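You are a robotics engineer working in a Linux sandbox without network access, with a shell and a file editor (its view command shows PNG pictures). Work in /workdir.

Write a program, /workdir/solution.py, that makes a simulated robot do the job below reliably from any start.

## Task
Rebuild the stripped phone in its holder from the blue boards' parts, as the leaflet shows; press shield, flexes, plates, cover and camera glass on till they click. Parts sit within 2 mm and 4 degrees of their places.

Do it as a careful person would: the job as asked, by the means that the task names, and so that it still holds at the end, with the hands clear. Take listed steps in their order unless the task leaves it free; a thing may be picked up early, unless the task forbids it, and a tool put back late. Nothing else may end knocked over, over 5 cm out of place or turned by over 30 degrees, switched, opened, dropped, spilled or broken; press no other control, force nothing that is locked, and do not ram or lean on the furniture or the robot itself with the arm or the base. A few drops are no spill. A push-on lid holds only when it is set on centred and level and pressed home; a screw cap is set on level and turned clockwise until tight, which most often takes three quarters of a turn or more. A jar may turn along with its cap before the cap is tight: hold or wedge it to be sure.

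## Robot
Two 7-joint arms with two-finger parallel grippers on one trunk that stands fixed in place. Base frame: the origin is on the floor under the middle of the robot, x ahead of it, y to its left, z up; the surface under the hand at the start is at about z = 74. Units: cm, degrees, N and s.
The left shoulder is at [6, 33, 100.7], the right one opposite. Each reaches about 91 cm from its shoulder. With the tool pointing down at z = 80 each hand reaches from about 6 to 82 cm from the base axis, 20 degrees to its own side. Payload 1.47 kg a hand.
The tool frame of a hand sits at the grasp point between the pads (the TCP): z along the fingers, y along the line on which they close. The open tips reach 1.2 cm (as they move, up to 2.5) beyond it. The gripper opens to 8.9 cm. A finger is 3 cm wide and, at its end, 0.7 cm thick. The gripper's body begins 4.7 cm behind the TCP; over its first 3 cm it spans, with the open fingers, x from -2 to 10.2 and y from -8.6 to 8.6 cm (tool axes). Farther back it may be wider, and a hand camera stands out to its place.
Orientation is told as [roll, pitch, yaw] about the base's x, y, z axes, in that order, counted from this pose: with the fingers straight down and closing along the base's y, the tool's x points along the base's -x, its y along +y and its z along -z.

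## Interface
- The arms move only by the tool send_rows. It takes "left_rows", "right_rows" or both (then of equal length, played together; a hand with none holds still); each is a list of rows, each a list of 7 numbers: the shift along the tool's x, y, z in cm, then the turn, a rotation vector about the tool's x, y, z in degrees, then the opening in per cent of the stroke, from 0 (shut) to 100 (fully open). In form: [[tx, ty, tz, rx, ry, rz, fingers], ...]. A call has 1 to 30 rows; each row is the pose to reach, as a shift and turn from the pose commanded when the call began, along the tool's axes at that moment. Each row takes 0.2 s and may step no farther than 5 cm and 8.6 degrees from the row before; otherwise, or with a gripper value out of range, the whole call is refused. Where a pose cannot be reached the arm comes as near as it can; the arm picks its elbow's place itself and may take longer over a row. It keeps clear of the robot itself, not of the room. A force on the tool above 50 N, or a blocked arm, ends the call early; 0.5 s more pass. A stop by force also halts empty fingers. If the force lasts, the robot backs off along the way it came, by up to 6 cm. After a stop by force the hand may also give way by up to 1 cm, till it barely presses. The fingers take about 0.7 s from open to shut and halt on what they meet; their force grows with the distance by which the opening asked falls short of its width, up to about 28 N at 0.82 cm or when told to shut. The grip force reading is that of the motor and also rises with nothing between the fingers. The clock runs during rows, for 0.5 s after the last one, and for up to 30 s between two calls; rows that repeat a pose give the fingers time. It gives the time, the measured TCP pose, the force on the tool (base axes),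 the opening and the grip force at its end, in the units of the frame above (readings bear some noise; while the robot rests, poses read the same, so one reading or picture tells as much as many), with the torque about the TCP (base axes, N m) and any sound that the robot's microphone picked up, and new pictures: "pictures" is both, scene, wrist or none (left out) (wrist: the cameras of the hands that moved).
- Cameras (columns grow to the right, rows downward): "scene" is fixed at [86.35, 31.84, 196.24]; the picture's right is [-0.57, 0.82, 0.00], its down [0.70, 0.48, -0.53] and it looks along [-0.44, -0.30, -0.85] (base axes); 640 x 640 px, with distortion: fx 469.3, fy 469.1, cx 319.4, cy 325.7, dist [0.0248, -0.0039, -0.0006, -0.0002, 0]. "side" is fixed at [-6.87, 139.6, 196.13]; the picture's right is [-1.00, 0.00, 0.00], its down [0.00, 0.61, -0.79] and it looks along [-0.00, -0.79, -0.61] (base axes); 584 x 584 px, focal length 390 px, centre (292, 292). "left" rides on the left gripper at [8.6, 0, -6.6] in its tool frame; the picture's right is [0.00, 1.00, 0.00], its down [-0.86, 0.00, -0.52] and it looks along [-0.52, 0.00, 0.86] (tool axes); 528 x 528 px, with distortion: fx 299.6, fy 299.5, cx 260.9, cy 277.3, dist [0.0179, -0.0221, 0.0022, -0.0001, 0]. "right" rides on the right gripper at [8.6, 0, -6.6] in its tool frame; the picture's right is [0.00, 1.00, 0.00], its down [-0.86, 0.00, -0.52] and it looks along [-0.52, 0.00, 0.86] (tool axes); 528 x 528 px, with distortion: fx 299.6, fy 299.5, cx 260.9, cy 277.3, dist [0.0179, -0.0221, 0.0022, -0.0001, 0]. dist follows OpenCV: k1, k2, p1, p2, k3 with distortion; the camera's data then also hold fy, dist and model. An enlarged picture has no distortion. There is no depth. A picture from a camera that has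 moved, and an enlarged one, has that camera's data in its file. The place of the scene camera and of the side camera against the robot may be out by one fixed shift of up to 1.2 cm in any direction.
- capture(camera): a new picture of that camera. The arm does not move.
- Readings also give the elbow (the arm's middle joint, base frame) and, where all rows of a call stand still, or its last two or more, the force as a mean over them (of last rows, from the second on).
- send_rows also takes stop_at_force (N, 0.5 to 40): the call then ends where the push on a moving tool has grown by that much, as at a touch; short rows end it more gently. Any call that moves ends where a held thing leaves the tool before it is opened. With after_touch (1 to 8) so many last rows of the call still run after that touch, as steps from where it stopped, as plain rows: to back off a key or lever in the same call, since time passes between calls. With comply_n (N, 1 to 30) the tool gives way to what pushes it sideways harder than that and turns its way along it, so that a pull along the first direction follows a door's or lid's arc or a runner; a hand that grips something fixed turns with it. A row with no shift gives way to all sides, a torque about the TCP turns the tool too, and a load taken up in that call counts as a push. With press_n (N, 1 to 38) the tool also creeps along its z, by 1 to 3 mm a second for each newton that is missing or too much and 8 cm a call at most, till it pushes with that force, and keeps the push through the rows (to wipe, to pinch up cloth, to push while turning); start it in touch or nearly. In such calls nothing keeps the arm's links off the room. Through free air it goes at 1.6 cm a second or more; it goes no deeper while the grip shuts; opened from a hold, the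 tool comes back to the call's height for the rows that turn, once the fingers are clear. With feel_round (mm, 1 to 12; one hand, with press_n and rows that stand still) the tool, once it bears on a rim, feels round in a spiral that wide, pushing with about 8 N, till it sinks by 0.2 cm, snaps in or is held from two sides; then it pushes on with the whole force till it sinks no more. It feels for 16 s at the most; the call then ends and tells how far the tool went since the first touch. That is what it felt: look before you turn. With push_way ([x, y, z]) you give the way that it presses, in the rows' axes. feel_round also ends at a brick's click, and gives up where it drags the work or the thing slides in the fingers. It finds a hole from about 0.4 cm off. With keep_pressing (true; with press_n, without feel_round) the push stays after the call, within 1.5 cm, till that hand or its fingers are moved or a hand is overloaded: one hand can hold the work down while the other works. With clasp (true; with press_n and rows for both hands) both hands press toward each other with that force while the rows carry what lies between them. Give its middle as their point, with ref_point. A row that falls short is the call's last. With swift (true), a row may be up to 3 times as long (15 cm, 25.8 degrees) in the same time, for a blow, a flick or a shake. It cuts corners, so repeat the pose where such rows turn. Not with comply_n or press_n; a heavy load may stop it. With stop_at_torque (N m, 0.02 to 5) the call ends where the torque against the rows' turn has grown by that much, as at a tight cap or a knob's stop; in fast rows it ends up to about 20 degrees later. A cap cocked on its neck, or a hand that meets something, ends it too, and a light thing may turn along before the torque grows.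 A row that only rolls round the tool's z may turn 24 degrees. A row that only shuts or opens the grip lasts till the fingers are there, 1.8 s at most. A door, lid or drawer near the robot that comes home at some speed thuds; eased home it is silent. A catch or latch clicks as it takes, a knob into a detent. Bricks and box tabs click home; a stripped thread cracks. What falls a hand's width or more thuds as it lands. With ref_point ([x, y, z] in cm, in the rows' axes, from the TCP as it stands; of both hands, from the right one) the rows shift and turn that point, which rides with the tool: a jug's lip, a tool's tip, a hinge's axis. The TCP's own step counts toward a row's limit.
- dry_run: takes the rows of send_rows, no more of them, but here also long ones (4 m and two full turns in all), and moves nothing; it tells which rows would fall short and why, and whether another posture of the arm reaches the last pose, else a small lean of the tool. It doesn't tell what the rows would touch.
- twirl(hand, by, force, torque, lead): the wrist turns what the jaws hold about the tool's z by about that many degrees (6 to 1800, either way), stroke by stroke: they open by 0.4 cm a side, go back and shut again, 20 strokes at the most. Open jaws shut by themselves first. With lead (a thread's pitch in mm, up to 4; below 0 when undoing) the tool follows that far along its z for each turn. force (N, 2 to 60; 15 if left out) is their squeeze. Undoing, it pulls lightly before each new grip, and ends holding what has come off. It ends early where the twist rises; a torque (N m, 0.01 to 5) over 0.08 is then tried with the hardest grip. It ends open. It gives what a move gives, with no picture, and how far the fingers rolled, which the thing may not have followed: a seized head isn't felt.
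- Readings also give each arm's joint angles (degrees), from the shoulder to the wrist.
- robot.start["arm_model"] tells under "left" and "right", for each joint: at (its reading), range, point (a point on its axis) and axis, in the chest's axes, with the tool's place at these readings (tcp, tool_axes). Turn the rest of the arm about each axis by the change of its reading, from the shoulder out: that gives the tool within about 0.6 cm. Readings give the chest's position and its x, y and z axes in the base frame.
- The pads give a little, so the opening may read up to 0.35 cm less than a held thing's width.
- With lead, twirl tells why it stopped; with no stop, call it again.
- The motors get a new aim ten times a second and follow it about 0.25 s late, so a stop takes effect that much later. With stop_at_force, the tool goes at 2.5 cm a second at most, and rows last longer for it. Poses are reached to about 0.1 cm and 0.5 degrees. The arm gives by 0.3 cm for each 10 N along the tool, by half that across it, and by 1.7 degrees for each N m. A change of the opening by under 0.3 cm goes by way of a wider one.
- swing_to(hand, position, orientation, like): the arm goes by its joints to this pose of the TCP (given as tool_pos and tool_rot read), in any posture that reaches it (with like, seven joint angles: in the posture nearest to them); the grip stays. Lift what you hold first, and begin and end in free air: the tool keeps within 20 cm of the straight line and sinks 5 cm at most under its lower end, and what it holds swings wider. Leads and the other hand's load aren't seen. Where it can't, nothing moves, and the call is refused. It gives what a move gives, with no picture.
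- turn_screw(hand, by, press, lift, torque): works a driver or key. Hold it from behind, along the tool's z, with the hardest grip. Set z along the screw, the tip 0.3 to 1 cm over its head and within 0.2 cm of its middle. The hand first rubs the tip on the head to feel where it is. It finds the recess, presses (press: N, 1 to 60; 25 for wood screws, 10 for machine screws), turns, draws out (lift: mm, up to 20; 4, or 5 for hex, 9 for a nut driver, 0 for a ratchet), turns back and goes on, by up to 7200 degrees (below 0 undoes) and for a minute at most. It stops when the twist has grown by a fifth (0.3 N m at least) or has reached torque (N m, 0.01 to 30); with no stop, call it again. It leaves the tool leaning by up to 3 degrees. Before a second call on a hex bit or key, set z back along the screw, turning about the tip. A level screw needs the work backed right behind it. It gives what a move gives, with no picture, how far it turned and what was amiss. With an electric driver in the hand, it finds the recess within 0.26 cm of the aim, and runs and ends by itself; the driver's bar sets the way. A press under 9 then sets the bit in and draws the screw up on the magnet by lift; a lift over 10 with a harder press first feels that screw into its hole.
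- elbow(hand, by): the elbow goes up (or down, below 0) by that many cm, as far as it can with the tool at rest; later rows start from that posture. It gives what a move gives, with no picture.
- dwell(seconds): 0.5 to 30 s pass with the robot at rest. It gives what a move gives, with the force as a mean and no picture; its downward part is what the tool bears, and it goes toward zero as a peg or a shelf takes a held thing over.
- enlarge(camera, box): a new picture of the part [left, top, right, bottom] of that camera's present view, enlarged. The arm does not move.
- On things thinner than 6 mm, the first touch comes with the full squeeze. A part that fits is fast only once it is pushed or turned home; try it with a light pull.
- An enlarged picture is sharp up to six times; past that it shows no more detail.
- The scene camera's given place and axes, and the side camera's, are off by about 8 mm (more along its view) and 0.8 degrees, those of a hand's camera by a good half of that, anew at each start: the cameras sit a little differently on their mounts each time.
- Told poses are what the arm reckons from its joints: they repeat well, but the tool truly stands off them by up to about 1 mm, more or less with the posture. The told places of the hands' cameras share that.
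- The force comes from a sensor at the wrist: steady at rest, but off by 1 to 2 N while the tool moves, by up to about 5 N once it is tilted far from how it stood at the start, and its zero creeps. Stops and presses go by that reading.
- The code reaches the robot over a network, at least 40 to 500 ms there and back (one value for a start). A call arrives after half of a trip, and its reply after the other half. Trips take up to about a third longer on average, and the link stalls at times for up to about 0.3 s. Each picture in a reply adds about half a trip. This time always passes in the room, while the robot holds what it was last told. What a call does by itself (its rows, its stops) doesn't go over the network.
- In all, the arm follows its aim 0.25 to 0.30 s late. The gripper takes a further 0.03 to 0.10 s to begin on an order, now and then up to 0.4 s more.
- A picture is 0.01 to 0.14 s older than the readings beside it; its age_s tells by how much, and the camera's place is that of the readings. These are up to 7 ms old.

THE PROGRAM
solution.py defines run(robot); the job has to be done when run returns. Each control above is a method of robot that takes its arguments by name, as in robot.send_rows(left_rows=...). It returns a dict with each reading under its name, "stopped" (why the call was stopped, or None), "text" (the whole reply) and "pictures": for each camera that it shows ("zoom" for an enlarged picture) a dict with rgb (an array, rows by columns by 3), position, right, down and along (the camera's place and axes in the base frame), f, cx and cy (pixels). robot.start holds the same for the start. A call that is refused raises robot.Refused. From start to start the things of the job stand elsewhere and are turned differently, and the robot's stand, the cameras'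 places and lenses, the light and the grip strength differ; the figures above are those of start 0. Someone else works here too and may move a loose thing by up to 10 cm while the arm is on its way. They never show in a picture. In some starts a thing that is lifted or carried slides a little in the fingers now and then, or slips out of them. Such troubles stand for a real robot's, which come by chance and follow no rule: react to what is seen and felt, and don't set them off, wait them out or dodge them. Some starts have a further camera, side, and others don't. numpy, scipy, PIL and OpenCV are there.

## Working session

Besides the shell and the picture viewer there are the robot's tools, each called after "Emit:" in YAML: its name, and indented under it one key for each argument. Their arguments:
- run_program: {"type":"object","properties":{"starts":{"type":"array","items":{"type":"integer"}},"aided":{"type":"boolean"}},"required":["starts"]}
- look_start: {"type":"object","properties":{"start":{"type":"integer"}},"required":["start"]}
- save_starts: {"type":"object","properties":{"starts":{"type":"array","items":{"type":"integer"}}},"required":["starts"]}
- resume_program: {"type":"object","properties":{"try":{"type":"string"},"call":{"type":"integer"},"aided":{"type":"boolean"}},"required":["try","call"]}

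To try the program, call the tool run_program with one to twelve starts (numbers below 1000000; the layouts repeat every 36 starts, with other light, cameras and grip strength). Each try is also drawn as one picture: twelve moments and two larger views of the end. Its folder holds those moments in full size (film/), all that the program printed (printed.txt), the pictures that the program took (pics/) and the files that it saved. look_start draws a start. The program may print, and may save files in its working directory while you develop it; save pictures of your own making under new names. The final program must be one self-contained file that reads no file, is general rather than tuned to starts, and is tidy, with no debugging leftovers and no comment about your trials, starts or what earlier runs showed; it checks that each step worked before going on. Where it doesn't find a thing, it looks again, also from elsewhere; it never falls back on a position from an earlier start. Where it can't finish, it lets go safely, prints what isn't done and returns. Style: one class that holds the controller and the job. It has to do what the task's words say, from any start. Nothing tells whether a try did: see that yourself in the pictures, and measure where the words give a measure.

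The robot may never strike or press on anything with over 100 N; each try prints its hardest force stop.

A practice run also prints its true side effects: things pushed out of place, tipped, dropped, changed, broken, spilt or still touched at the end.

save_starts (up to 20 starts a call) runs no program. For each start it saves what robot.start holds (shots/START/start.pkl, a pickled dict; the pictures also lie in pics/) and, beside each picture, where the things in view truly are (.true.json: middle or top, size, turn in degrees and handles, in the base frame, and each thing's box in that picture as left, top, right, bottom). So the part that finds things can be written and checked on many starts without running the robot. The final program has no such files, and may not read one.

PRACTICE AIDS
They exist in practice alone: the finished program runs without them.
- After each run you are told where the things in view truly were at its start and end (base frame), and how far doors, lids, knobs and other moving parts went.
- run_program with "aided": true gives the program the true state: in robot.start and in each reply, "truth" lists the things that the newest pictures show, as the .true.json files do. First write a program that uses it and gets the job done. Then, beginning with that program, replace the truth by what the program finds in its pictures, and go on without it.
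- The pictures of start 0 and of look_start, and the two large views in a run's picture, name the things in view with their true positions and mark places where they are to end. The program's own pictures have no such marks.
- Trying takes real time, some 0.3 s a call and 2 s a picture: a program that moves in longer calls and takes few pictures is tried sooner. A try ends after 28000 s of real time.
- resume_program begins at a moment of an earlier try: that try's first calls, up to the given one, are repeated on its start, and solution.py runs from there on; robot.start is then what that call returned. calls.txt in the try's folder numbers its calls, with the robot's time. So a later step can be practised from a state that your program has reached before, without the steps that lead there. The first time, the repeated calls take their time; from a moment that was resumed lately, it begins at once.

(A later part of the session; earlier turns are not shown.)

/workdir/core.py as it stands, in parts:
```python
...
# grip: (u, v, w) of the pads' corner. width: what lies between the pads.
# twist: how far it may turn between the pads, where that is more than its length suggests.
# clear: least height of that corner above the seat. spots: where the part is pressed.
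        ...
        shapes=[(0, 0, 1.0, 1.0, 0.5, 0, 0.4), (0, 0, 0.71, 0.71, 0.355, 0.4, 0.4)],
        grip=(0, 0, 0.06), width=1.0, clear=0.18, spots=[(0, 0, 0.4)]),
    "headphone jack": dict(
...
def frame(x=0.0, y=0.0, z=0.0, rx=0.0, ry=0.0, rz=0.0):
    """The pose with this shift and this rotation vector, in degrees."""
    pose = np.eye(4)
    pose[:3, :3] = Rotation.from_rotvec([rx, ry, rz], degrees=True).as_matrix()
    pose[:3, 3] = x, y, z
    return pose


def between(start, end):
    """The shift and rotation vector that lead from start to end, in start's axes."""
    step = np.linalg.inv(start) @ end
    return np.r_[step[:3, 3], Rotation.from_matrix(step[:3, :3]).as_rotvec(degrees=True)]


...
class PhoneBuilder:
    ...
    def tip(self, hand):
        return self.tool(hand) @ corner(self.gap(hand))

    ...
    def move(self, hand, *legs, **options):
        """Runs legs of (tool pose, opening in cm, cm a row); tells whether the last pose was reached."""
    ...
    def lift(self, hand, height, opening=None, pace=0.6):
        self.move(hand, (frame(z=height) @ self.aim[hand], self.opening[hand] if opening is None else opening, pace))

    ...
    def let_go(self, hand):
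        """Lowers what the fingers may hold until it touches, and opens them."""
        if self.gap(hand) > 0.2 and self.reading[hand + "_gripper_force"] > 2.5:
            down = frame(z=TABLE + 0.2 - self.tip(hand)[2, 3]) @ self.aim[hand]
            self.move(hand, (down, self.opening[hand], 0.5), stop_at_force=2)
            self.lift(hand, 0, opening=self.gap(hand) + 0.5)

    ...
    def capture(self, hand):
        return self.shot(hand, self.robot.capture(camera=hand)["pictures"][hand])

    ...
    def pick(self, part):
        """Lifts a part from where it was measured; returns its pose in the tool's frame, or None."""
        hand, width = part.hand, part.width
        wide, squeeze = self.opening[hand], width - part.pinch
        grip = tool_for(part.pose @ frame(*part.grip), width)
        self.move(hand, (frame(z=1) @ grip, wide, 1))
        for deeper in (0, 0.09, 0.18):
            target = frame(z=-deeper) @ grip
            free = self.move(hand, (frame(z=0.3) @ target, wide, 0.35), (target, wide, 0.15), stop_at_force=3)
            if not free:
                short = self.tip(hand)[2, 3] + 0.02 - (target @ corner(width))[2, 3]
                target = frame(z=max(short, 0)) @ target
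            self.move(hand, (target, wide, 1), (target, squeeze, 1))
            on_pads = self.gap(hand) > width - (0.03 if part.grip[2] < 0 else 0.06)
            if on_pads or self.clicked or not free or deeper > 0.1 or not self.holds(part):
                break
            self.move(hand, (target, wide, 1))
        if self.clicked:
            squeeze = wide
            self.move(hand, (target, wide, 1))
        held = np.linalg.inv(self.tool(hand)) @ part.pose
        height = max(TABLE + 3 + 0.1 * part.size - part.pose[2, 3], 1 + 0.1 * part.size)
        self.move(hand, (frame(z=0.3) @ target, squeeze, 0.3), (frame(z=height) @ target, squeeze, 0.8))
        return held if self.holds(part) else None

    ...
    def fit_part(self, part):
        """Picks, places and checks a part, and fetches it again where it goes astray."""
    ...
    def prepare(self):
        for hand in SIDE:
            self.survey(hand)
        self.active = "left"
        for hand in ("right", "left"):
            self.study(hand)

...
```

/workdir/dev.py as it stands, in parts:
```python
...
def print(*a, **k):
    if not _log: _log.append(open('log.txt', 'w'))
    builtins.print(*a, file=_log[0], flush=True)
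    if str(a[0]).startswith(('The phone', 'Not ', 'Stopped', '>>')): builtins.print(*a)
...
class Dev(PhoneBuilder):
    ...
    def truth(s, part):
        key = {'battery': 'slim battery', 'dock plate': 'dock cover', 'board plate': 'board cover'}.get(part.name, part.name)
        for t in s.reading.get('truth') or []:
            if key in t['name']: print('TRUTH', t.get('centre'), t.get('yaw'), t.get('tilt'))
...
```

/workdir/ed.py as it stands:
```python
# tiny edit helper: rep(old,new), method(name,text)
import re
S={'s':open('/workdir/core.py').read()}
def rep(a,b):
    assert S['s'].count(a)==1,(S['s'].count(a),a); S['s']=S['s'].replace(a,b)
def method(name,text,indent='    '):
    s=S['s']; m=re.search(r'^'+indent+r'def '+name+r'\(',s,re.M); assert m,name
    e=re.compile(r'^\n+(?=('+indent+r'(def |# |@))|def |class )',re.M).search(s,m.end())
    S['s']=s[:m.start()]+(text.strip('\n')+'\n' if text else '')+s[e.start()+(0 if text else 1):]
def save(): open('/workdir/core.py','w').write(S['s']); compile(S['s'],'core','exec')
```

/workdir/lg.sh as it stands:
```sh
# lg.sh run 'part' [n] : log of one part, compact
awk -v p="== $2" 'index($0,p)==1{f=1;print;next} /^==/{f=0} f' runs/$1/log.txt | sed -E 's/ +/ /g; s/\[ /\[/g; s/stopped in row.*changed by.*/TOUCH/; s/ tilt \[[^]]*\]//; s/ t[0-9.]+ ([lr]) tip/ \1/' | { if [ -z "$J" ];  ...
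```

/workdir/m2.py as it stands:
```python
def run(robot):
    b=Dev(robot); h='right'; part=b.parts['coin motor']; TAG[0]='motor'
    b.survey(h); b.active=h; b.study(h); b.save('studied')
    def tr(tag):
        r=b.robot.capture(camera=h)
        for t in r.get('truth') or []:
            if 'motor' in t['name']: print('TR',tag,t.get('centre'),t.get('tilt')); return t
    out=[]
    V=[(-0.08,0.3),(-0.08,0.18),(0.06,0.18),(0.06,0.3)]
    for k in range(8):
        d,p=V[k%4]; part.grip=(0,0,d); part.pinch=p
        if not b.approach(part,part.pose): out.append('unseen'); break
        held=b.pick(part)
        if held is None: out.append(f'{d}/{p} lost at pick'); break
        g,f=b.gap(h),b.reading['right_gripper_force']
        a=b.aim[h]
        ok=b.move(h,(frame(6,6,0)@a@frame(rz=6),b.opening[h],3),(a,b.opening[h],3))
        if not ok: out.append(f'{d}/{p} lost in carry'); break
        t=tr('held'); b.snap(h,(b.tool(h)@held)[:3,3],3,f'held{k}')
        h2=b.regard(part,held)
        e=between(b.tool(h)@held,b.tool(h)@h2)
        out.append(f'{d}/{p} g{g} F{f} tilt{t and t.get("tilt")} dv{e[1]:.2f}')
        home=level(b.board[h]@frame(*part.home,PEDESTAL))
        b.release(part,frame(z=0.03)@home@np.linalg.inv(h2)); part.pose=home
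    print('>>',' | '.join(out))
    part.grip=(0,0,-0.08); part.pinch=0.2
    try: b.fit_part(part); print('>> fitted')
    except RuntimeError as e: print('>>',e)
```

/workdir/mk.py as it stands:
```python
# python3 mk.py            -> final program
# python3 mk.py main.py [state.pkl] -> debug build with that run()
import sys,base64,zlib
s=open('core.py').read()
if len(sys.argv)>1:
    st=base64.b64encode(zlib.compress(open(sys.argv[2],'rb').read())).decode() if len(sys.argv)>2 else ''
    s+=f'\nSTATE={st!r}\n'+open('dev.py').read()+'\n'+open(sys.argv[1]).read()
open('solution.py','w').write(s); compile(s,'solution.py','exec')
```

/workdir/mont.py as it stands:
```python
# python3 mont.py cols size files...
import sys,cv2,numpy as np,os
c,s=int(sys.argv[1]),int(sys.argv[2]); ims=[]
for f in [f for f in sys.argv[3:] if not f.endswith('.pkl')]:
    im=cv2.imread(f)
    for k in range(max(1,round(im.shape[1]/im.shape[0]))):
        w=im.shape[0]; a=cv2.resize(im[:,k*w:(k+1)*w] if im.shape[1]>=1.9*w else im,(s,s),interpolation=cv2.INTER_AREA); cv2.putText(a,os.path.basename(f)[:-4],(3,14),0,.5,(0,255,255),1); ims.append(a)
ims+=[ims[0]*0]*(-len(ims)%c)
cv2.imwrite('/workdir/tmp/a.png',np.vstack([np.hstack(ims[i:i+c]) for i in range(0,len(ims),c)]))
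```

```bash
cd /workdir && for r in runs/026_*; do n=$(basename $r); echo "-- $n"; ./lg.sh $n 'coin motor' | grep -E "GRIP|RESULT|SLIDE|HEIGHT" | tr '\n' ';' | sed 's/coin motor //g' | cut -c1-350; echo; done; sed -E 's/ +/ /g; s/\[ /\[/g; s/ E \[.*J \[[^]]*\]//; s/stopped in row.*changed by.*/TOUCH/' runs/026_start5/log.txt | sed -n '/studied/,$p' | head -36 | cut -c1-170; python3 mont.py 4 300 runs/026_start5/held?.png
```

```text
-- 026_start2
GRIP [-0.044 0.03 -0.039];RESULT [0.022 -0.005 0. ];HEIGHT 0.034;

-- 026_start27
GRIP [-0.018 -0.022 -0.101];RESULT [0.043 0.03 0. ];HEIGHT 0.036;

-- 026_start37
GRIP [-0.024 -0.018 -0.046];RESULT [0.032 0.02 0. ];HEIGHT -0.005;

-- 026_start5
GRIP [0.051 0.001 -0.076];RESULT [0.351 -0.193 0. ];SLIDE coin motor;HEIGHT 0.226;RESULT [0.083 -0.003 0. ];HEIGHT 0.18;SLIDE coin motor;HEIGHT 0.071;RESULT [-0.035 0.037 0. ];HEIGHT 0.082;

-- 026_start59
GRIP [0.042 -0.014 -0.27 ];RESULT [0.032 -0.031 0. ];HEIGHT 0.006;

-- 026_start60
GRIP [-0.005 -0.021 -0.222];RESULT [0.05 0.031 0. ];HEIGHT 0.03;

== studied: state 18 t=30.2
#19 t31.8 r tip [69.13 7.687 85.052] yaw -90.0 tilt [-0.1 0.1] gap 1.05 0.0N F [-0.1, 0.2, -0.2] 
#20 t35.5 r tip [47.395 -20.165 84.231] yaw -89.0 tilt [-0.2 0.1] gap 1.05 0.1N F [0.6, 0.3, 0.0] 
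#21 t37.2 r tip [47.489 -20.139 76.918] yaw -89.1 tilt [0.3 -0.2] gap 1.71 0.2N F [0.1, -0.1, 0.1] 
#22 t39.0 r tip [47.419 -20.23 76.913] yaw -89.2 tilt [-0.1 0. ] gap 1.71 0.0N F [0.1, 0.3, -0.2] 
 fit f005_motor q=1.00 d=[0.155 0.175 0. 0. 0. 0. ] at [47.569 -20.382 75.292] -89.00
#24 t40.3 r tip [47.559 -20.414 76.203] yaw -89.0 tilt [-0.1 0.1] gap 1.71 0.2N F [0.6, 0.5, -0.2] 
#25 t41.9 r tip [47.579 -20.409 75.193] yaw -89.1 tilt [-0.1 -0. ] gap 1.71 0.0N F [0.1, 0.3, 0.2] 
#26 t43.3 r tip [47.579 -20.399 75.224] yaw -89.1 tilt [-0.1 -0. ] gap 0.99 6.4N F [0.1, 0.3, 0.4] 
#27 t44.7 r tip [47.504 -20.419 76.942] yaw -89.1 tilt [-0.2 0. ] gap 0.99 6.5N F [0.0, 0.4, 0.2] 
GRIP coin motor [0.018 0.01 -0.069]
#28 t46.6 r tip [47.529 -20.37 77.036] yaw -89.0 tilt [0.1 0.1] gap 0.99 7.1N F [0.2, 0.3, -0.1] 
TR held [47.6, -20.4, 77.4] 4
 fit f006_motor q=1.00 d=[0.007 0.013 0. -0. 0. 0. ] at [47.532 -20.377 77.024] -88.96
TARGET [47.388 -20.223 75.253]
#32 t49.6 r tip [47.409 -20.211 75.246] yaw -89.1 tilt [0.1 0.1] gap 0.99 6.4N F [0.6, 0.1, -0.1] 
#33 t51.9 r tip [47.366 -20.26 76.588] yaw -89.0 tilt [0.1 0.1] gap 2.97 0.0N F [0.2, 0.3, -0.2] 
#34 t53.2 r tip [47.399 -20.23 76.836] yaw -89.0 tilt [0.1 0.1] gap 1.77 0.1N F [0.1, 0.0, 0.4] 
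#35 t54.2 r tip [47.399 -20.23 76.836] yaw -89.0 tilt [0.1 0.1] gap 1.71 0.0N F [0.6, 0.1, 0.4] 
 fit f007_motor q=1.00 d=[-0.023 0.019 0. 0. 0. 0. ] at [47.41 -20.207 75.292] -89.00
#37 t55.5 r tip [47.419 -20.22 76.166] yaw -89.0 tilt [0.1 0.1] gap 1.77 0.2N F [0.2, 0.1, 0.5] 
#38 t57.1 r tip [47.429 -20.21 75.196] yaw -89.0 tilt [0.1 0.1] gap 1.77 0.0N F [0.3, 0.2, -0.3] 
#39 t58.7 r tip [47.409 -20.255 75.216] yaw -89.0 tilt [0.1 0.1] gap 0.99 12.6N F [0.5, -0.4, 0.0] 
#40 t60.1 r tip [47.409 -20.23 76.966] yaw -89.0 tilt [0.1 0.1] gap 0.99 12.9N F [0.3, 0.3, -0.4] 
GRIP coin motor [0.047 -0.002 -0.076]
#41 t62.0 r tip [47.354 -20.213 76.975] yaw -88.9 tilt [0. 0.1] gap 0.99 12.8N F [0.2, 0.0, -0.4] 
TR held [47.4, -20.2, 77.3] 0
 fit f008_motor q=0.97 d=[-0. 0.028 0. -0. -0. 0. ] at [47.383 -20.213 76.971] -88.93
TARGET [47.362 -20.231 75.246]
#45 t64.9 r tip [47.399 -20.185 75.274] yaw -89.0 tilt [-0.1 0.1] gap 0.99 13.4N F [-0.1, 0.4, 0.3] 
#46 t66.7 r tip [47.36 -20.255 76.553] yaw -89.0 tilt [-0.1 0.1] gap 2.88 0.1N F [-0.2, 0.3, 0.2] 
#47 t68.2 r tip [47.389 -20.259 76.853] yaw -89.1 tilt [-0.1 -0. ] gap 1.68 0.0N F [0.4, 0.4, 0.0] 
#48 t69.2 r tip [47.399 -20.259 76.853] yaw -89.1 tilt [-0.1 -0. ] gap 1.68 0.1N F [0.1, 0.2, 0.0] 
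 fit f009_motor q=1.00 d=[-0.021 0.029 0. 0. 0. 0. ] at [47.42 -20.208 75.292] -89.00
#50 t70.5 r tip [47.409 -20.234 76.333] yaw -89.0 tilt [-0.1 0.1] gap 1.68 0.1N F [0.2, 0.1, -0.1] 
#51 t72.1 r tip [47.419 -20.194 75.373] yaw -89.0 tilt [-0.1 0.1] gap 1.68 0.0N F [0.5, 0.5, 0.2] 
```

View /workdir/tmp/a.png

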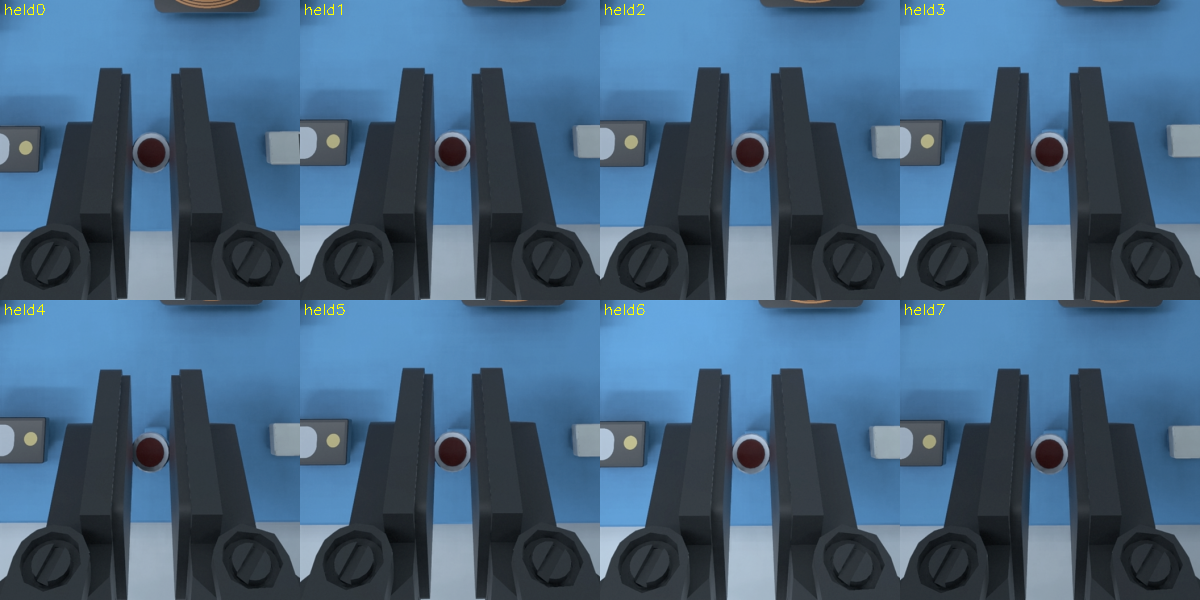

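```bash
cd /workdir && ./lg.sh 026_start5 'coin motor' | head -30;  ./lg.sh 024_start59 'coin motor' | sed -n '5,24p'; ./lg.sh 026_start59 'coin motor' | head -24
```

```text
== coin motor: state 124 t=158.5
#125 r [47.449 -20.188 76.896] yaw -89.0 gap 1.71 0.1N F [0.5, 0.4, 0.0] 
#126 r [47.449 -20.188 76.886] yaw -89.0 gap 1.71 0.1N F [0.4, 0.4, 0.2] 
 fit f021_coin_motor q=1.00 d=[-0.033 0.006 0. 0. 0. 0. ] at [47.397 -20.197 75.292] -89.00
#128 DRY {'stopped': None, 'text': 'every row is in reach'}
#129 r [47.419 -20.188 76.186] yaw -89.0 gap 1.71 0.2N F [0.0, 0.1, 0.1] 
#130 r [47.409 -20.248 75.196] yaw -89.0 gap 1.71 0.0N F [0.2, 0.0, 0.1] 
#131 r [47.399 -20.248 75.216] yaw -89.0 gap 0.99 12.8N F [0.2, 0.4, -0.1] 
#132 r [47.379 -20.268 76.986] yaw -89.0 gap 0.99 12.8N F [-0.1, 0.2, -0.1] 
GRIP coin motor [0.051 0.001 -0.076]
#133 r [71.454 3.926 76.785] yaw -89.7 gap 0.99 13.0N F [-0.2, -0.1, 0.2] 
#134 r [71.544 3.849 76.765] yaw -89.8 gap 0.99 13.0N F [0.3, 0.3, 0.2] 
 fit f022_coin_motor q=0.94 d=[-0.006 0.004 0. -0. 0. 0. ] at [71.547 3.855 76.761] -89.77
 fit f023_coin_motor q=0.96 d=[0.005 0.044 0.05 -0.062 0.053 -0.054] at [69.489 8.535 75.715] -90.07
TARGET [71.537 3.917 75.829]
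#137 r [71.524 3.944 75.855] yaw -90.2 gap 0.99 12.9N F [0.7, 0.1, 0.1] 
#138 r [71.575 3.936 77.144] yaw -90.3 gap 2.88 0.1N F [0.4, 0.3, -0.2] 
 fit f024_coin_motor q=0.96 d=[-0.048 0.015 0.066 -0.043 0.034 -0.062] at [69.46 8.589 75.731] -90.08
 fit f025_coin_motor q=1.00 d=[0.351 -0.193 -0.001 0. -0. 0. ] at [71.31 3.625 75.702] -90.08
RESULT coin motor [0.351 -0.193 0. ]
SLIDE coin motor
#141 r [71.282 3.636 77.076] yaw -90.3 gap 0.0 20.4N F [0.3, 0.5, 0.0] 
#142 r [71.282 3.646 77.086] yaw -90.3 gap 0.0 20.2N F [0.6, 0.5, -0.2] 
#143 r [71.352 3.677 76.286] yaw -90.2 gap 0.0 19.3N F [0.7, -0.2, 0.8] TOUCH
HEIGHT coin motor 0.226
#144 r [71.512 4.043 76.216] yaw -90.3 gap 0.0 19.9N F [-0.5, -0.2, 2.7] 
#145 r [71.562 4.056 77.506] yaw -90.3 gap 0.0 19.6N F [0.3, 0.0, -0.2] 
#146 r [70.708 4.074 78.371] yaw -90.3 gap 8.88 0.2N F [0.2, 0.5, -0.1] 
 fit f026_coin_motor q=0.91 d=[-0.029 0.043 0.032 -0.051 -0.038 0.029] at [69.488 8.57 75.696] -89.99
 fit f027_coin_motor q=0.88 d=[0.083 -0.003 -0.001 -0. -0. 0. ] at [71.536 3.877 75.672] -89.99
#171 r [54.987 -18.308 76.876] yaw -103.2 gap 1.67 0.0N F [0.5, -0.1, 0.1] 
#172 r [55.008 -18.343 76.846] yaw -103.1 gap 1.67 0.1N F [0.3, -0.4, 0.3] 
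 fit f039_coin_motor q=1.00 d=[0.05 0.16 0. 0. 0. 0. ] at [55.138 -18.432 75.252] -103.17
#174 r [55.148 -18.373 76.316] yaw -103.1 gap 1.67 0.1N F [0.7, -0.3, 0.1] 
#175 r [55.127 -18.445 75.286] yaw -103.2 gap 1.67 0.1N F [0.6, -0.3, 0.2] 
#176 r [55.119 -18.431 75.305] yaw -103.1 gap 1.01 16.7N F [0.5, -0.4, 0.1] 
#177 r [55.139 -18.441 77.115] yaw -103.1 gap 1.01 16.8N F [0.4, -0.1, 0.2] 
GRIP coin motor [0.004 -0.019 0.053]
#178 r [76.425 -1.093 76.814] yaw -89.9 gap 1.01 16.8N F [0.6, -0.7, 0.1] 
#179 r [76.42 -1.159 76.816] yaw -89.8 gap 1.01 17.1N F [0.3, -0.6, 0.2] 
 fit f040_coin_motor q=1.00 d=[0.001 0.005 0. -0. -0. 0. ] at [76.444 -1.159 76.822] -89.83
 fit f041_coin_motor q=0.95 d=[-0.018 0. -0.012 -0.066 -0.016 0.178] at [74.441 3.489 75.576] -89.84
TARGET [76.486 -1.114 75.773]
#182 r [76.479 -1.124 75.763] yaw -89.8 gap 1.01 17.0N F [0.4, -0.7, 0.7] 
#183 r [76.49 -1.123 77.043] yaw -90.0 gap 2.89 0.0N F [0.4, -0.8, 0.4] 
 fit f042_coin_motor q=0.93 d=[-0. 0. -0.012 -0.024 -0.012 0.011] at [74.441 3.472 75.576] -90.01
 fit f043_coin_motor q=0.55 d=[-0.151 0.188 0. 0. 0. -0. ] at [76.678 -0.987 75.573] -90.01
 fit f044_coin_motor q=1.00 d=[0.042 -0.035 -0.04 0. 0. 0.001] at [76.063 -1.586 75.533] -80.01
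 fit f045_coin_motor q=0.35 d=[-0.013 -0.026 0.034 0. 0. -0. ] at [76.863 -0.181 75.607] -80.01
 fit f046_coin_motor q=0.60 d=[0.097 -0.054 0. 0. 0. 0. ] at [74.914 -1.02 75.574] -104.01
== coin motor: state 124 t=181.9
#125 r [55.061 -18.32 76.876] yaw -103.1 gap 1.73 0.0N F [0.3, -0.3, 0.2] 
#126 r [55.061 -18.32 76.866] yaw -103.1 gap 1.73 0.1N F [0.2, -0.5, 0.0] 
 fit f021_coin_motor q=1.00 d=[-0.005 0.028 0. 0. 0. 0. ] at [55.074 -18.34 75.265] -103.19
#128 DRY {'stopped': None, 'text': 'every row is in reach'}
#129 r [55.08 -18.324 76.196] yaw -103.2 gap 1.73 0.0N F [0.0, 0.1, 0.5] 
#130 r [55.071 -18.35 75.146] yaw -103.1 gap 1.73 0.1N F [0.2, 0.0, 0.1] 
#131 r [55.071 -18.348 75.187] yaw -103.1 gap 0.97 17.8N F [0.4, -0.1, -0.1] 
#132 r [55.081 -18.35 75.186] yaw -103.1 gap 1.67 0.0N F [0.1, -0.6, 0.0] 
#133 r [55.071 -18.36 75.056] yaw -103.1 gap 1.67 0.2N F [0.0, -0.3, 0.5] 
#134 r [55.081 -18.358 75.077] yaw -103.1 gap 0.97 4.0N F [0.0, -0.6, 0.0] 
#135 r [55.091 -18.36 75.056] yaw -103.1 gap 1.73 0.0N F [0.2, -0.6, 0.0] 
#136 r [55.071 -18.36 74.986] yaw -103.1 gap 1.73 0.1N F [0.7, -0.3, 0.0] 
#137 r [55.051 -18.378 74.997] yaw -103.1 gap 0.97 18.4N F [0.4, -0.5, 0.0] 
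#138 r [55.042 -18.343 76.837] yaw -103.1 gap 0.97 17.6N F [0.1, -0.5, 0.3] 
GRIP coin motor [0.042 -0.014 -0.27 ]
#139 r [76.413 -1.119 76.568] yaw -90.1 gap 0.97 17.9N F [0.0, -0.3, 0.3] 
#140 r [76.418 -1.201 76.519] yaw -90.1 gap 0.97 18.3N F [0.4, -0.4, 0.0] 
 fit f022_coin_motor q=1.00 d=[0.002 0. -0. 0. -0. 0. ] at [76.432 -1.203 76.708] -90.10
 fit f023_coin_motor q=0.96 d=[0.001 -0.003 0.026 -0.071 0.044 0.039] at [74.432 3.476 75.616] -90.04
TARGET [76.472 -1.134 75.782]
#143 r [76.488 -1.133 75.749] yaw -90.2 gap 0.97 17.5N F [-0.5, -1.0, 0.9] 
#144 r [76.48 -1.102 77.083] yaw -90.1 gap 2.89 0.0N F [0.0, -0.3, 0.1] 
 fit f024_coin_motor q=0.94 d=[-0.054 0.035 0.011 -0.054 -0. -0.02 ] at [74.47 3.531 75.601] -90.10
```

```bash
cd /workdir && for r in runs/026_*; do echo -n "$r: "; grep -B1 -E "^#[0-9]+ " $r/log.txt | grep -E "fit f.*motor q" | grep -v "q=0.[0-5]" | sed -E 's/ +/ /g; s/\[ /\[/; s/.*d=\[([^ ]+) ([^ ]+) .*/(\1,\2)/' | tr '\n' ' '; echo; done; ./lg.sh 024_start59 'coin motor' | grep -E "GRIP|RESULT|SLIDE|HEIGHT|TARGET" | tr '\n' ';' | sed 's/coin motor //g'
```

```text
runs/026_start2: (-0.206,0.121) (-0.041,0.052) (0.03,0.039) (-0.019,0.024) (0.032,0.003) (0.003,0.02) (-0.001,0.017) (-0.028,0.018) (-0.021,0.049) (0.029,0.012) (-0.017,-0.038) 
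runs/026_start27: (-0.007,0.117) (-0.08,0.044) (-0.018,0.045) (-0.007,0.066) (0.008,-0.008) (-0.004,-0.035) (-0.001,-0.044) (0.037,0.039) (0.026,-0.009) (-0.009,-0.019) (-0.008,-0.047) 
runs/026_start37: (0.079,-0.009) (-0.011,0.061) (-0.008,0.033) (0.039,0.021) (0.022,-0.022) (0.012,-0.029) (0.,0.028) (0.034,-0.009) (0.08,0.001) (-0.011,0.001) (0.007,-0.033) 
runs/026_start5: (-0.136,0.042) (0.096,0.069) (0.155,0.175) (-0.023,0.019) (-0.021,0.029) (0.049,-0.019) (0.039,-0.055) (-0.022,-0.039) (-0.003,0.013) (-0.036,-0.016) (-0.033,0.006) 
runs/026_start59: (0.015,0.052) (0.008,0.05) (0.062,0.133) (-0.014,0.018) (0.011,0.049) (-0.027,0.033) (-0.015,-0.062) (0.01,0.012) (-0.027,-0.005) (-0.032,-0.002) (-0.005,0.028) 
runs/026_start60: (-0.036,0.04) (0.016,0.094) (0.071,0.213) (-0.007,-0.012) (0.056,-0.013) (-0.043,0.044) (0.001,-0.014) (0.009,-0.037) (0.007,-0.006) (0.017,0.024) (-0.032,0.009) 
GRIP [0.004 -0.019 0.053];TARGET [76.486 -1.114 75.773];RESULT [0.448 -0.427 10.001];SLIDE coin motor;HEIGHT 0.201;RESULT [0.02 -0.151 -0. ];SLIDE coin motor;HEIGHT 0.15;RESULT [0.042 -0.155 -0. ];SLIDE coin motor;HEIGHT 0.092;RESULT [0.042 -0.181 -0. ];SLIDE coin motor;HEIGHT 0.105;HEIGHT 0.075;GRIP [-0.007 0.014 0.088];TARGET [76.483 -1.179 75.783];RESULT [0.01 -0.002 0. ];HEIGHT -0.003;
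```

```bash
cd /workdir && python3 - <<'E'
exec(open('ed.py').read())
rep('grip=(0, 0, 0.06), width=1.0, clear=0.18','grip=(0, 0, -0.03), width=1.0, pinch=0.22, clear=0.18')
rep('(0.03 if part.grip[2] < 0 else 0.06)','(0.03 if part.top < 0.2 else 0.06)')
rep('# twist: how far','# pinch: how far short of that they are told to close.\n# twist: how far')
save()
E
cat > m3.py <<'E'
class Drop(Dev):
    armed=None
    def travel(s, hand, target, opening, pace=4.9):
        if s.armed is None or pace!=3: return super().travel(hand,target,opening,pace)
        part,f=s.armed; s.armed=None
        here=s.aim[hand]; end=frame(z=max(here[2,3]-target[2,3],0))@target; way=between(here,end)
        n=int(np.ceil(np.linalg.norm(way[:3])/3)); at=lambda k: here@frame(*(way*min(k,n)/n)); wide=part.width+.25
        if f<0: legs=[(here,wide,3),(at(1),opening,3)]
        elif f>1: legs=[(end,opening,3),(target,opening,3),(target,wide,3),(target,opening,3)]
        else:
            k=int(f*n); legs=[(at(j),opening,3.1) for j in range(1,k+1)]+[(at(k+1),wide,3.1),(at(k+2),wide,3.1),(at(k+3),wide,3.1)]
        s.move(hand,*legs); s.move(hand,(s.aim[hand],opening,1))
        print('DROP',part.name,round(f,2),s.tip(hand)[:3,3]); s.reading={**s.reading,'truth':s.robot.capture(camera=hand).get('truth')}; s.truth(part)
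        return False
    def place(s, part, held):
        if part.name in s.todo: s.armed=(part,s.todo.pop(part.name))
        return super().place(part,held)
def run(robot):
    b=Drop(robot); rng=np.random.default_rng(int(abs(robot.start['left_tool_pos'][0])*100)); names=list(b.parts); par=rng.integers(2)
    b.todo={n:rng.uniform(-.35,1.15) for n in names[par::2]}; plan=dict(b.todo)
    b.prepare(); out=[]
    for part in b.parts.values():
        if part.seat[0] not in b.fitted: continue
        n0=b.robot.n
        try: b.fit_part(part); res='ok'
        except (RuntimeError,robot.Refused) as e:
            res='FAIL '+str(e)[-22:]; print('FAILED',part.name,e); b.let_go(part.hand); b.lift(part.hand,4,pace=2)
            b.reading={**b.reading,'truth':b.robot.capture(camera=part.hand).get('truth')}; b.truth(part); part.pose=None
        if part.name in plan or res!='ok': out.append(f"{part.name} {plan.get(part.name,9):.2f} {res} {b.robot.n-n0}")
    print('>>',' | '.join(out))
E
python3 mk.py m3.py
```

```text
(no output)
```

Emit:
run_program:
  starts: [1,3,8,11,14,16]
  aided: true

```text
start 1: the program ran to its end; ended at 1594 s after 1050 calls; force stops 0; side effects: none; picture: runs/027_start1/film.png
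truly, at the start (base frame, cm): green main board middle [66.5, 30.6, 75.5], turned -85.0 degrees; blue dock board middle [58.2, -6.2, 75.5], turned -116.0 degrees; ear speaker middle [58.9, 31.2, 75.5], turned -85.0 degrees; front camera middle [59.3, 27.0, 75.6], turned -85.0 degrees; main camera middle [59.6, 22.8, 75.7], turned -85.0 degrees; wide camera middle [63.5, 23.1, 75.7], turned -85.0 degrees; speaker box middle [55.8, -11.1, 75.6], turned -116.0 degrees; coin motor middle [53.8, -15.0, 75.5], turned -116.0 degrees; headphone jack middle [52.1, -18.6, 75.6], turned -116.0 degrees; slim battery middle [63.0, -10.1, 75.5], turned -116.0 degrees; charging coil middle [57.8, -19.0, 75.4], turned -116.0 degrees; chip shield middle [67.8, 24.7, 75.3], turned -85.0 degrees; long flex middle [67.5, -13.8, 75.2], turned -116.0 degrees; battery flex middle [62.0, -21.7, 75.2], turned -116.0 degrees; board cover plate middle [73.6, 30.3, 75.4], turned -85.0 degrees; dock cover plate middle [75.0, 24.6, 75.4], turned -85.0 degrees
truly, at the end (base frame, cm): green main board middle [67.4, 19.0, 74.4], turned -121.0 degrees; main camera middle [71.4, 14.2, 76.0], turned -90.0 degrees; wide camera middle [71.4, 12.7, 76.0], turned -90.0 degrees; slim battery middle [69.1, 7.6, 75.9], turned -90.0 degrees; charging coil middle [68.0, 6.7, 76.2], turned -91.0 degrees; chip shield middle [67.8, 24.7, 75.3], turned -85.0 degrees; long flex middle [69.8, 7.7, 76.0], turned -91.0 degrees; battery flex middle [62.0, -21.7, 75.2], turned -116.0 degrees; board cover plate middle [68.7, 12.9, 76.4], turned -90.0 degrees; dock cover plate middle [69.5, 3.2, 76.4], turned -90.0 degrees; purple back cover middle [66.0, -0.7, 76.1], turned -108.0 degrees; camera glass middle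 [81.2, 28.8, 75.5], turned -85.0 degrees; stripped phone middle [69.5, 8.5, 75.9], turned -90.0 degrees; small blue parts board middle [70.7, 27.9, 74.6], turned -85.0 degrees; fingerprint reader middle [59.2, 42.3, 75.5], turned -90.0 degrees; stop sleeve middle [63.5, 40.1, 75.3], turned -90.0 degrees
>> main board 0.83 FAIL board does not go home 196 | front camera -0.34 ok 41 | wide camera 0.08 ok 54 | coin motor 0.22 FAIL here it can be gripped 77 | speaker box 0.68 ok 62 | dock plate -0.32 ok 42 | back cover 0.98 FAIL cover does not go home 278

start 3: the program ran to its end; ended at 2979 s after 2039 calls; force stops 0; side effects: none; picture: runs/027_start3/film.png
truly, at the start (base frame, cm): green main board middle [66.5, 30.5, 75.5], turned -92.0 degrees; blue dock board middle [55.1, -8.7, 75.5], turned -82.0 degrees; ear speaker middle [59.0, 32.0, 75.5], turned -92.0 degrees; front camera middle [58.9, 27.8, 75.6], turned -92.0 degrees; main camera middle [58.8, 23.6, 75.7], turned -92.0 degrees; wide camera middle [62.6, 23.4, 75.7], turned -92.0 degrees; speaker box middle [55.8, -14.1, 75.6], turned -82.0 degrees; coin motor middle [56.3, -18.4, 75.5], turned -82.0 degrees; headphone jack middle [56.9, -22.4, 75.6], turned -82.0 degrees; slim battery middle [61.2, -9.3, 75.5], turned -82.0 degrees; charging coil middle [61.8, -19.5, 75.4], turned -82.0 degrees; chip shield middle [67.1, 24.5, 75.3], turned -92.0 degrees; long flex middle [67.0, -9.7, 75.2], turned -82.0 degrees; battery flex middle [66.9, -19.4, 75.2], turned -82.0 degrees; board cover plate middle [73.4, 29.5, 75.4], turned -92.0 degrees; dock cover plate middle [74.3, 23.7, 75.4], turned -92.0 degrees
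truly, at the end (base frame, cm): green main board middle [68.7, 12.4, 75.8], turned -90.0 degrees; blue dock board middle [69.5, 3.3, 75.8], turned 90.0 degrees; main camera middle [71.5, 14.3, 76.0], turned -90.0 degrees; speaker box middle [67.5, 3.3, 75.9], turned -90.0 degrees; slim battery middle [57.0, 3.5, 74.2], turned -74.0 degrees; charging coil middle [68.3, 6.9, 75.7], turned -90.0 degrees; chip shield middle [68.7, 12.9, 76.0], turned -90.0 degrees; long flex middle [68.6, -2.4, 75.3], turned -84.0 degrees; board cover plate middle [68.8, 13.0, 76.4], turned -90.0 degrees; dock cover plate middle [69.5, 3.2, 76.4], turned -91.0 degrees; purple back cover middle [69.5, 8.5, 76.1], turned -90.0 degrees; camera glass middle [71.4, 13.5, 76.7], turned -90.0 degrees; stripped phone middle [69.5, 8.5, 75.9], turned -90.0 degrees; small blue parts board middle [70.4, 27.4, 74.6], turned -92.0 degrees; thumb nut middle [68.2, 39.5, 75.2], turned -90.0 degrees; leaflet middle [97.5, 5.0, 87.3], turned -91.0 degrees
>> dock board 0.82 FAIL here it can be gripped 679 | ear speaker 0.64 ok 61 | main camera 0.86 ok 85 | headphone jack 1.03 ok 44 | battery 0.70 FAIL here it can be gripped 186 | charging coil 0.45 FAIL  coil does not go home 387 | long flex 0.59 FAIL  flex does not go home 236 | board plate -0.08 ok 41 | camera glass 0.37 ok 57

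start 8: the program ran to its end; ended at 1700 s after 1341 calls; force stops 0; side effects: none; picture: runs/027_start8/film.png
truly, at the start (base frame, cm): green main board middle [64.8, 24.8, 75.5], turned -87.0 degrees; blue dock board middle [62.9, -14.1, 75.5], turned -107.0 degrees; ear speaker middle [57.3, 25.5, 75.5], turned -87.0 degrees; front camera middle [57.5, 21.3, 75.6], turned -87.0 degrees; main camera middle [57.8, 17.1, 75.7], turned -87.0 degrees; wide camera middle [61.7, 17.4, 75.7], turned -87.0 degrees; speaker box middle [61.3, -19.3, 75.6], turned -107.0 degrees; coin motor middle [60.0, -23.5, 75.5], turned -107.0 degrees; headphone jack middle [58.8, -27.3, 75.6], turned -107.0 degrees; slim battery middle [68.2, -17.2, 75.5], turned -107.0 degrees; charging coil middle [64.5, -26.8, 75.4], turned -107.0 degrees; chip shield middle [66.0, 18.8, 75.3], turned -87.0 degrees; long flex middle [73.3, -20.1, 75.2], turned -107.0 degrees; battery flex middle [69.1, -28.8, 75.2], turned -107.0 degrees; board cover plate middle [71.9, 24.4, 75.4], turned -87.0 degrees; dock cover plate middle [73.2, 18.6, 75.4], turned -87.0 degrees
truly, at the end (base frame, cm): green main board middle [73.7, 7.4, 75.8], turned -91.0 degrees; ear speaker middle [74.3, 9.4, 75.9], turned -90.0 degrees; front camera middle [72.5, 9.5, 75.9], turned -90.0 degrees; main camera middle [76.4, 9.3, 76.0], turned -90.0 degrees; wide camera middle [76.4, 7.8, 76.0], turned -90.0 degrees; coin motor middle [69.1, -11.3, 74.5], turned -7.0 degrees; slim battery middle [74.1, 2.7, 75.9], turned -90.0 degrees; chip shield middle [66.0, 20.6, 74.6], turned 79.0 degrees; long flex middle [74.8, 2.7, 76.0], turned -89.0 degrees; battery flex middle [69.0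, -26.0, 74.9], turned -92.0 degrees; board cover plate middle [73.7, 8.0, 76.4], turned -89.0 degrees; dock cover plate middle [73.0, 20.1, 75.1], turned -87.0 degrees; purple back cover middle [74.5, 3.5, 76.1], turned -90.0 degrees; camera glass middle [76.4, 8.5, 76.7], turned -89.0 degrees; stripped phone middle [74.5, 3.5, 75.9], turned -90.0 degrees; small blue parts board middle [69.0, 22.0, 74.6], turned -87.0 degrees
>> main board 1.05 ok 71 | front camera 0.66 ok 63 | wide camera 0.82 ok 44 | coin motor 0.59 FAIL here it can be gripped 157 | speaker box 1.09 ok 44 | chip shield 0.95 FAIL hield does not go home 263 | battery flex 0.15 FAIL here it can be gripped 100 | dock plate -0.11 FAIL here it can be gripped 200 | back cover 0.97 ok 57

start 11: the program ran to its end; ended at 1371 s after 1134 calls; force stops 0; side effects: none; picture: runs/027_start11/film.png
truly, at the start (base frame, cm): green main board middle [69.6, 21.7, 75.5], turned -96.0 degrees; blue dock board middle [55.5, -19.3, 75.5], turned -85.0 degrees; ear speaker middle [62.3, 23.6, 75.5], turned -96.0 degrees; front camera middle [61.9, 19.4, 75.6], turned -96.0 degrees; main camera middle [61.5, 15.2, 75.7], turned -96.0 degrees; wide camera middle [65.3, 14.8, 75.7], turned -96.0 degrees; speaker box middle [56.0, -24.7, 75.6], turned -85.0 degrees; coin motor middle [56.4, -29.0, 75.5], turned -85.0 degrees; headphone jack middle [56.7, -33.0, 75.6], turned -85.0 degrees; slim battery middle [61.6, -20.1, 75.5], turned -85.0 degrees; charging coil middle [61.8, -30.4, 75.4], turned -85.0 degrees; chip shield middle [69.8, 15.6, 75.3], turned -96.0 degrees; long flex middle [67.4, -20.8, 75.2], turned -85.0 degrees; battery flex middle [66.8, -30.5, 75.2], turned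 -85.0 degrees; board cover plate middle [76.5, 20.2, 75.4], turned -96.0 degrees; dock cover plate middle [77.0, 14.3, 75.4], turned -96.0 degrees
truly, at the end (base frame, cm): green main board middle [73.7, 2.4, 75.8], turned -90.0 degrees; main camera middle [76.5, 4.3, 76.0], turned -90.0 degrees; wide camera middle [76.5, 2.8, 76.0], turned -90.0 degrees; slim battery middle [74.2, -2.3, 75.9], turned -90.0 degrees; charging coil middle [69.8, -11.6, 74.1], turned -92.0 degrees; board cover plate middle [73.8, 3.0, 76.4], turned -89.0 degrees; dock cover plate middle [74.5, -6.8, 76.4], turned -90.0 degrees; purple back cover middle [74.5, -1.5, 76.1], turned -90.0 degrees; camera glass middle [80.7, 6.6, 74.2], turned -98.0 degrees; stripped phone middle [74.5, -1.5, 75.9], turned -90.0 degrees; small blue parts board middle [73.3, 18.3, 74.6], turned -96.0 degrees; large blue parts board middle [67.5, -24.8, 75.0], turned -85.0 degrees; leaflet middle [102.9, -1.5, 87.3], turned -90.0 degrees; thumb nut middle [73.2, 29.5, 75.2], turned -90.0 degrees; end stop middle [83.0, 30.3, 75.5], turned -90.0 degrees; thumb nut middle [73.2, 34.7, 75.2], turned -90.0 degrees
>> dock board -0.03 ok 41 | ear speaker -0.04 ok 40 | main camera 0.36 ok 70 | headphone jack 0.85 ok 59 | battery -0.02 ok 40 | charging coil 0.72 FAIL  coil does not go home 190 | long flex 0.56 ok 176 | board plate 0.03 ok 69 | camera glass 0.75 FAIL glass does not go home 201

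start 14: the program ran to its end; ended at 1109 s after 883 calls; force stops 0; side effects: none; picture: runs/027_start14/film.png
truly, at the start (base frame, cm): green main board middle [65.8, 30.9, 75.5], turned -93.0 degrees; blue dock board middle [51.9, -8.3, 75.5], turned -95.0 degrees; ear speaker middle [58.3, 32.6, 75.5], turned -93.0 degrees; front camera middle [58.1, 28.4, 75.6], turned -93.0 degrees; main camera middle [57.8, 24.2, 75.7], turned -93.0 degrees; wide camera middle [61.7, 23.9, 75.7], turned -93.0 degrees; speaker box middle [51.4, -13.7, 75.6], turned -95.0 degrees; coin motor middle [51.0, -18.1, 75.5], turned -95.0 degrees; headphone jack middle [50.6, -22.1, 75.6], turned -95.0 degrees; slim battery middle [57.7, -10.3, 75.5], turned -95.0 degrees; charging coil middle [56.1, -20.4, 75.4], turned -95.0 degrees; chip shield middle [66.2, 24.9, 75.3], turned -93.0 degrees; long flex middle [63.3, -12.0, 75.2], turned -95.0 degrees; battery flex middle [61.0, -21.4, 75.2], turned -95.0 degrees; board cover plate middle [72.7, 29.7, 75.4], turned -93.0 degrees; dock cover plate middle [73.4, 23.9, 75.4], turned -93.0 degrees
truly, at the end (base frame, cm): green main board middle [66.7, 22.6, 74.7], turned -89.0 degrees; blue dock board middle [69.5, 3.3, 75.9], turned -90.0 degrees; ear speaker middle [69.3, 14.5, 75.9], turned -90.0 degrees; main camera middle [71.4, 14.3, 76.0], turned -91.0 degrees; wide camera middle [71.4, 12.8, 76.0], turned -90.0 degrees; speaker box middle [67.5, 3.2, 75.9], turned -90.0 degrees; coin motor middle [71.5, 3.9, 75.9], turned -91.0 degrees; headphone jack middle [71.4, 2.7, 75.9], turned -89.0 degrees; slim battery middle [69.1, 7.7, 75.9], turned -90.0 degrees; charging coil middle [68.1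, 6.9, 76.2], turned -90.0 degrees; chip shield middle [65.3, 23.4, 74.9], turned 89.0 degrees; long flex middle [69.8, 7.7, 76.0], turned -89.0 degrees; battery flex middle [61.0, -21.4, 75.2], turned -95.0 degrees; board cover plate middle [68.7, 13.0, 76.4], turned -91.0 degrees; dock cover plate middle [72.6, 21.1, 74.6], turned -91.0 degrees; purple back cover middle [69.5, 8.5, 76.1], turned -90.0 degrees
>> main board 0.50 FAIL board does not go home 209 | front camera 0.71 ok 60 | wide camera -0.13 ok 40 | coin motor 1.14 ok 46 | speaker box -0.32 ok 40 | dock plate 0.19 FAIL plate does not go home 188 | back cover 0.04 ok 45

start 16: the program ran to its end; ended at 2920 s after 2343 calls; force stops 0; side effects: none; picture: runs/027_start16/film.png
truly, at the start (base frame, cm): green main board middle [63.5, 30.6, 75.5], turned -91.0 degrees; blue dock board middle [49.8, -10.4, 75.5], turned -91.0 degrees; ear speaker middle [56.0, 31.9, 75.5], turned -91.0 degrees; front camera middle [55.9, 27.8, 75.6], turned -91.0 degrees; main camera middle [55.8, 23.6, 75.7], turned -91.0 degrees; wide camera middle [59.7, 23.5, 75.7], turned -91.0 degrees; speaker box middle [49.8, -15.8, 75.6], turned -91.0 degrees; coin motor middle [49.7, -20.2, 75.5], turned -91.0 degrees; headphone jack middle [49.7, -24.2, 75.6], turned -91.0 degrees; slim battery middle [55.8, -11.9, 75.5], turned -91.0 degrees; charging coil middle [55.0, -22.0, 75.4], turned -91.0 degrees; chip shield middle [64.2, 24.6, 75.3], turned -91.0 degrees; long flex middle [61.5, -13.1, 75.2], turned -91.0 degrees; battery flex middle [60.0, -22.7, 75.2], turned -91.0 degrees; board cover plate middle [70.5, 29.6, 75.4], turned -91.0 degrees; dock cover plate middle [71.4, 23.8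, 75.4], turned -91.0 degrees
truly, at the end (base frame, cm): green main board middle [68.7, 12.4, 75.8], turned -90.0 degrees; front camera middle [71.3, 12.9, 75.9], turned -90.0 degrees; main camera middle [71.4, 14.3, 76.0], turned -90.0 degrees; wide camera middle [69.8, 16.4, 75.8], turned 80.0 degrees; coin motor middle [71.5, 3.9, 75.9], turned -44.0 degrees; slim battery middle [69.1, 7.7, 75.9], turned -90.0 degrees; charging coil middle [68.1, 6.9, 76.2], turned -90.0 degrees; chip shield middle [67.7, 14.7, 76.3], turned -174.0 degrees; long flex middle [69.8, 7.7, 76.0], turned -90.0 degrees; battery flex middle [67.6, 10.5, 76.0], turned -89.0 degrees; board cover plate middle [68.7, 12.1, 76.3], turned -90.0 degrees; dock cover plate middle [69.5, 3.2, 76.4], turned -90.0 degrees; purple back cover middle [69.5, 8.5, 76.4], turned -90.0 degrees; camera glass middle [77.9, 27.3, 75.5], turned -91.0 degrees; stripped phone middle [69.5, 8.5, 75.9], turned -90.0 degrees; fingerprint reader middle [59.2, 42.3, 75.5], turned -90.0 degrees
>> main board 1.10 ok 44 | front camera -0.08 ok 41 | wide camera 0.90 FAIL here it can be gripped 196 | coin motor 0.05 ok 170 | speaker box -0.18 ok 40 | chip shield 0.95 FAIL here it can be gripped 377 | battery flex -0.33 ok 41 | dock plate -0.00 ok 42 | board plate 9.00 FAIL plate does not go home 530 | back cover 0.14 FAIL cover does not go home 654
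```

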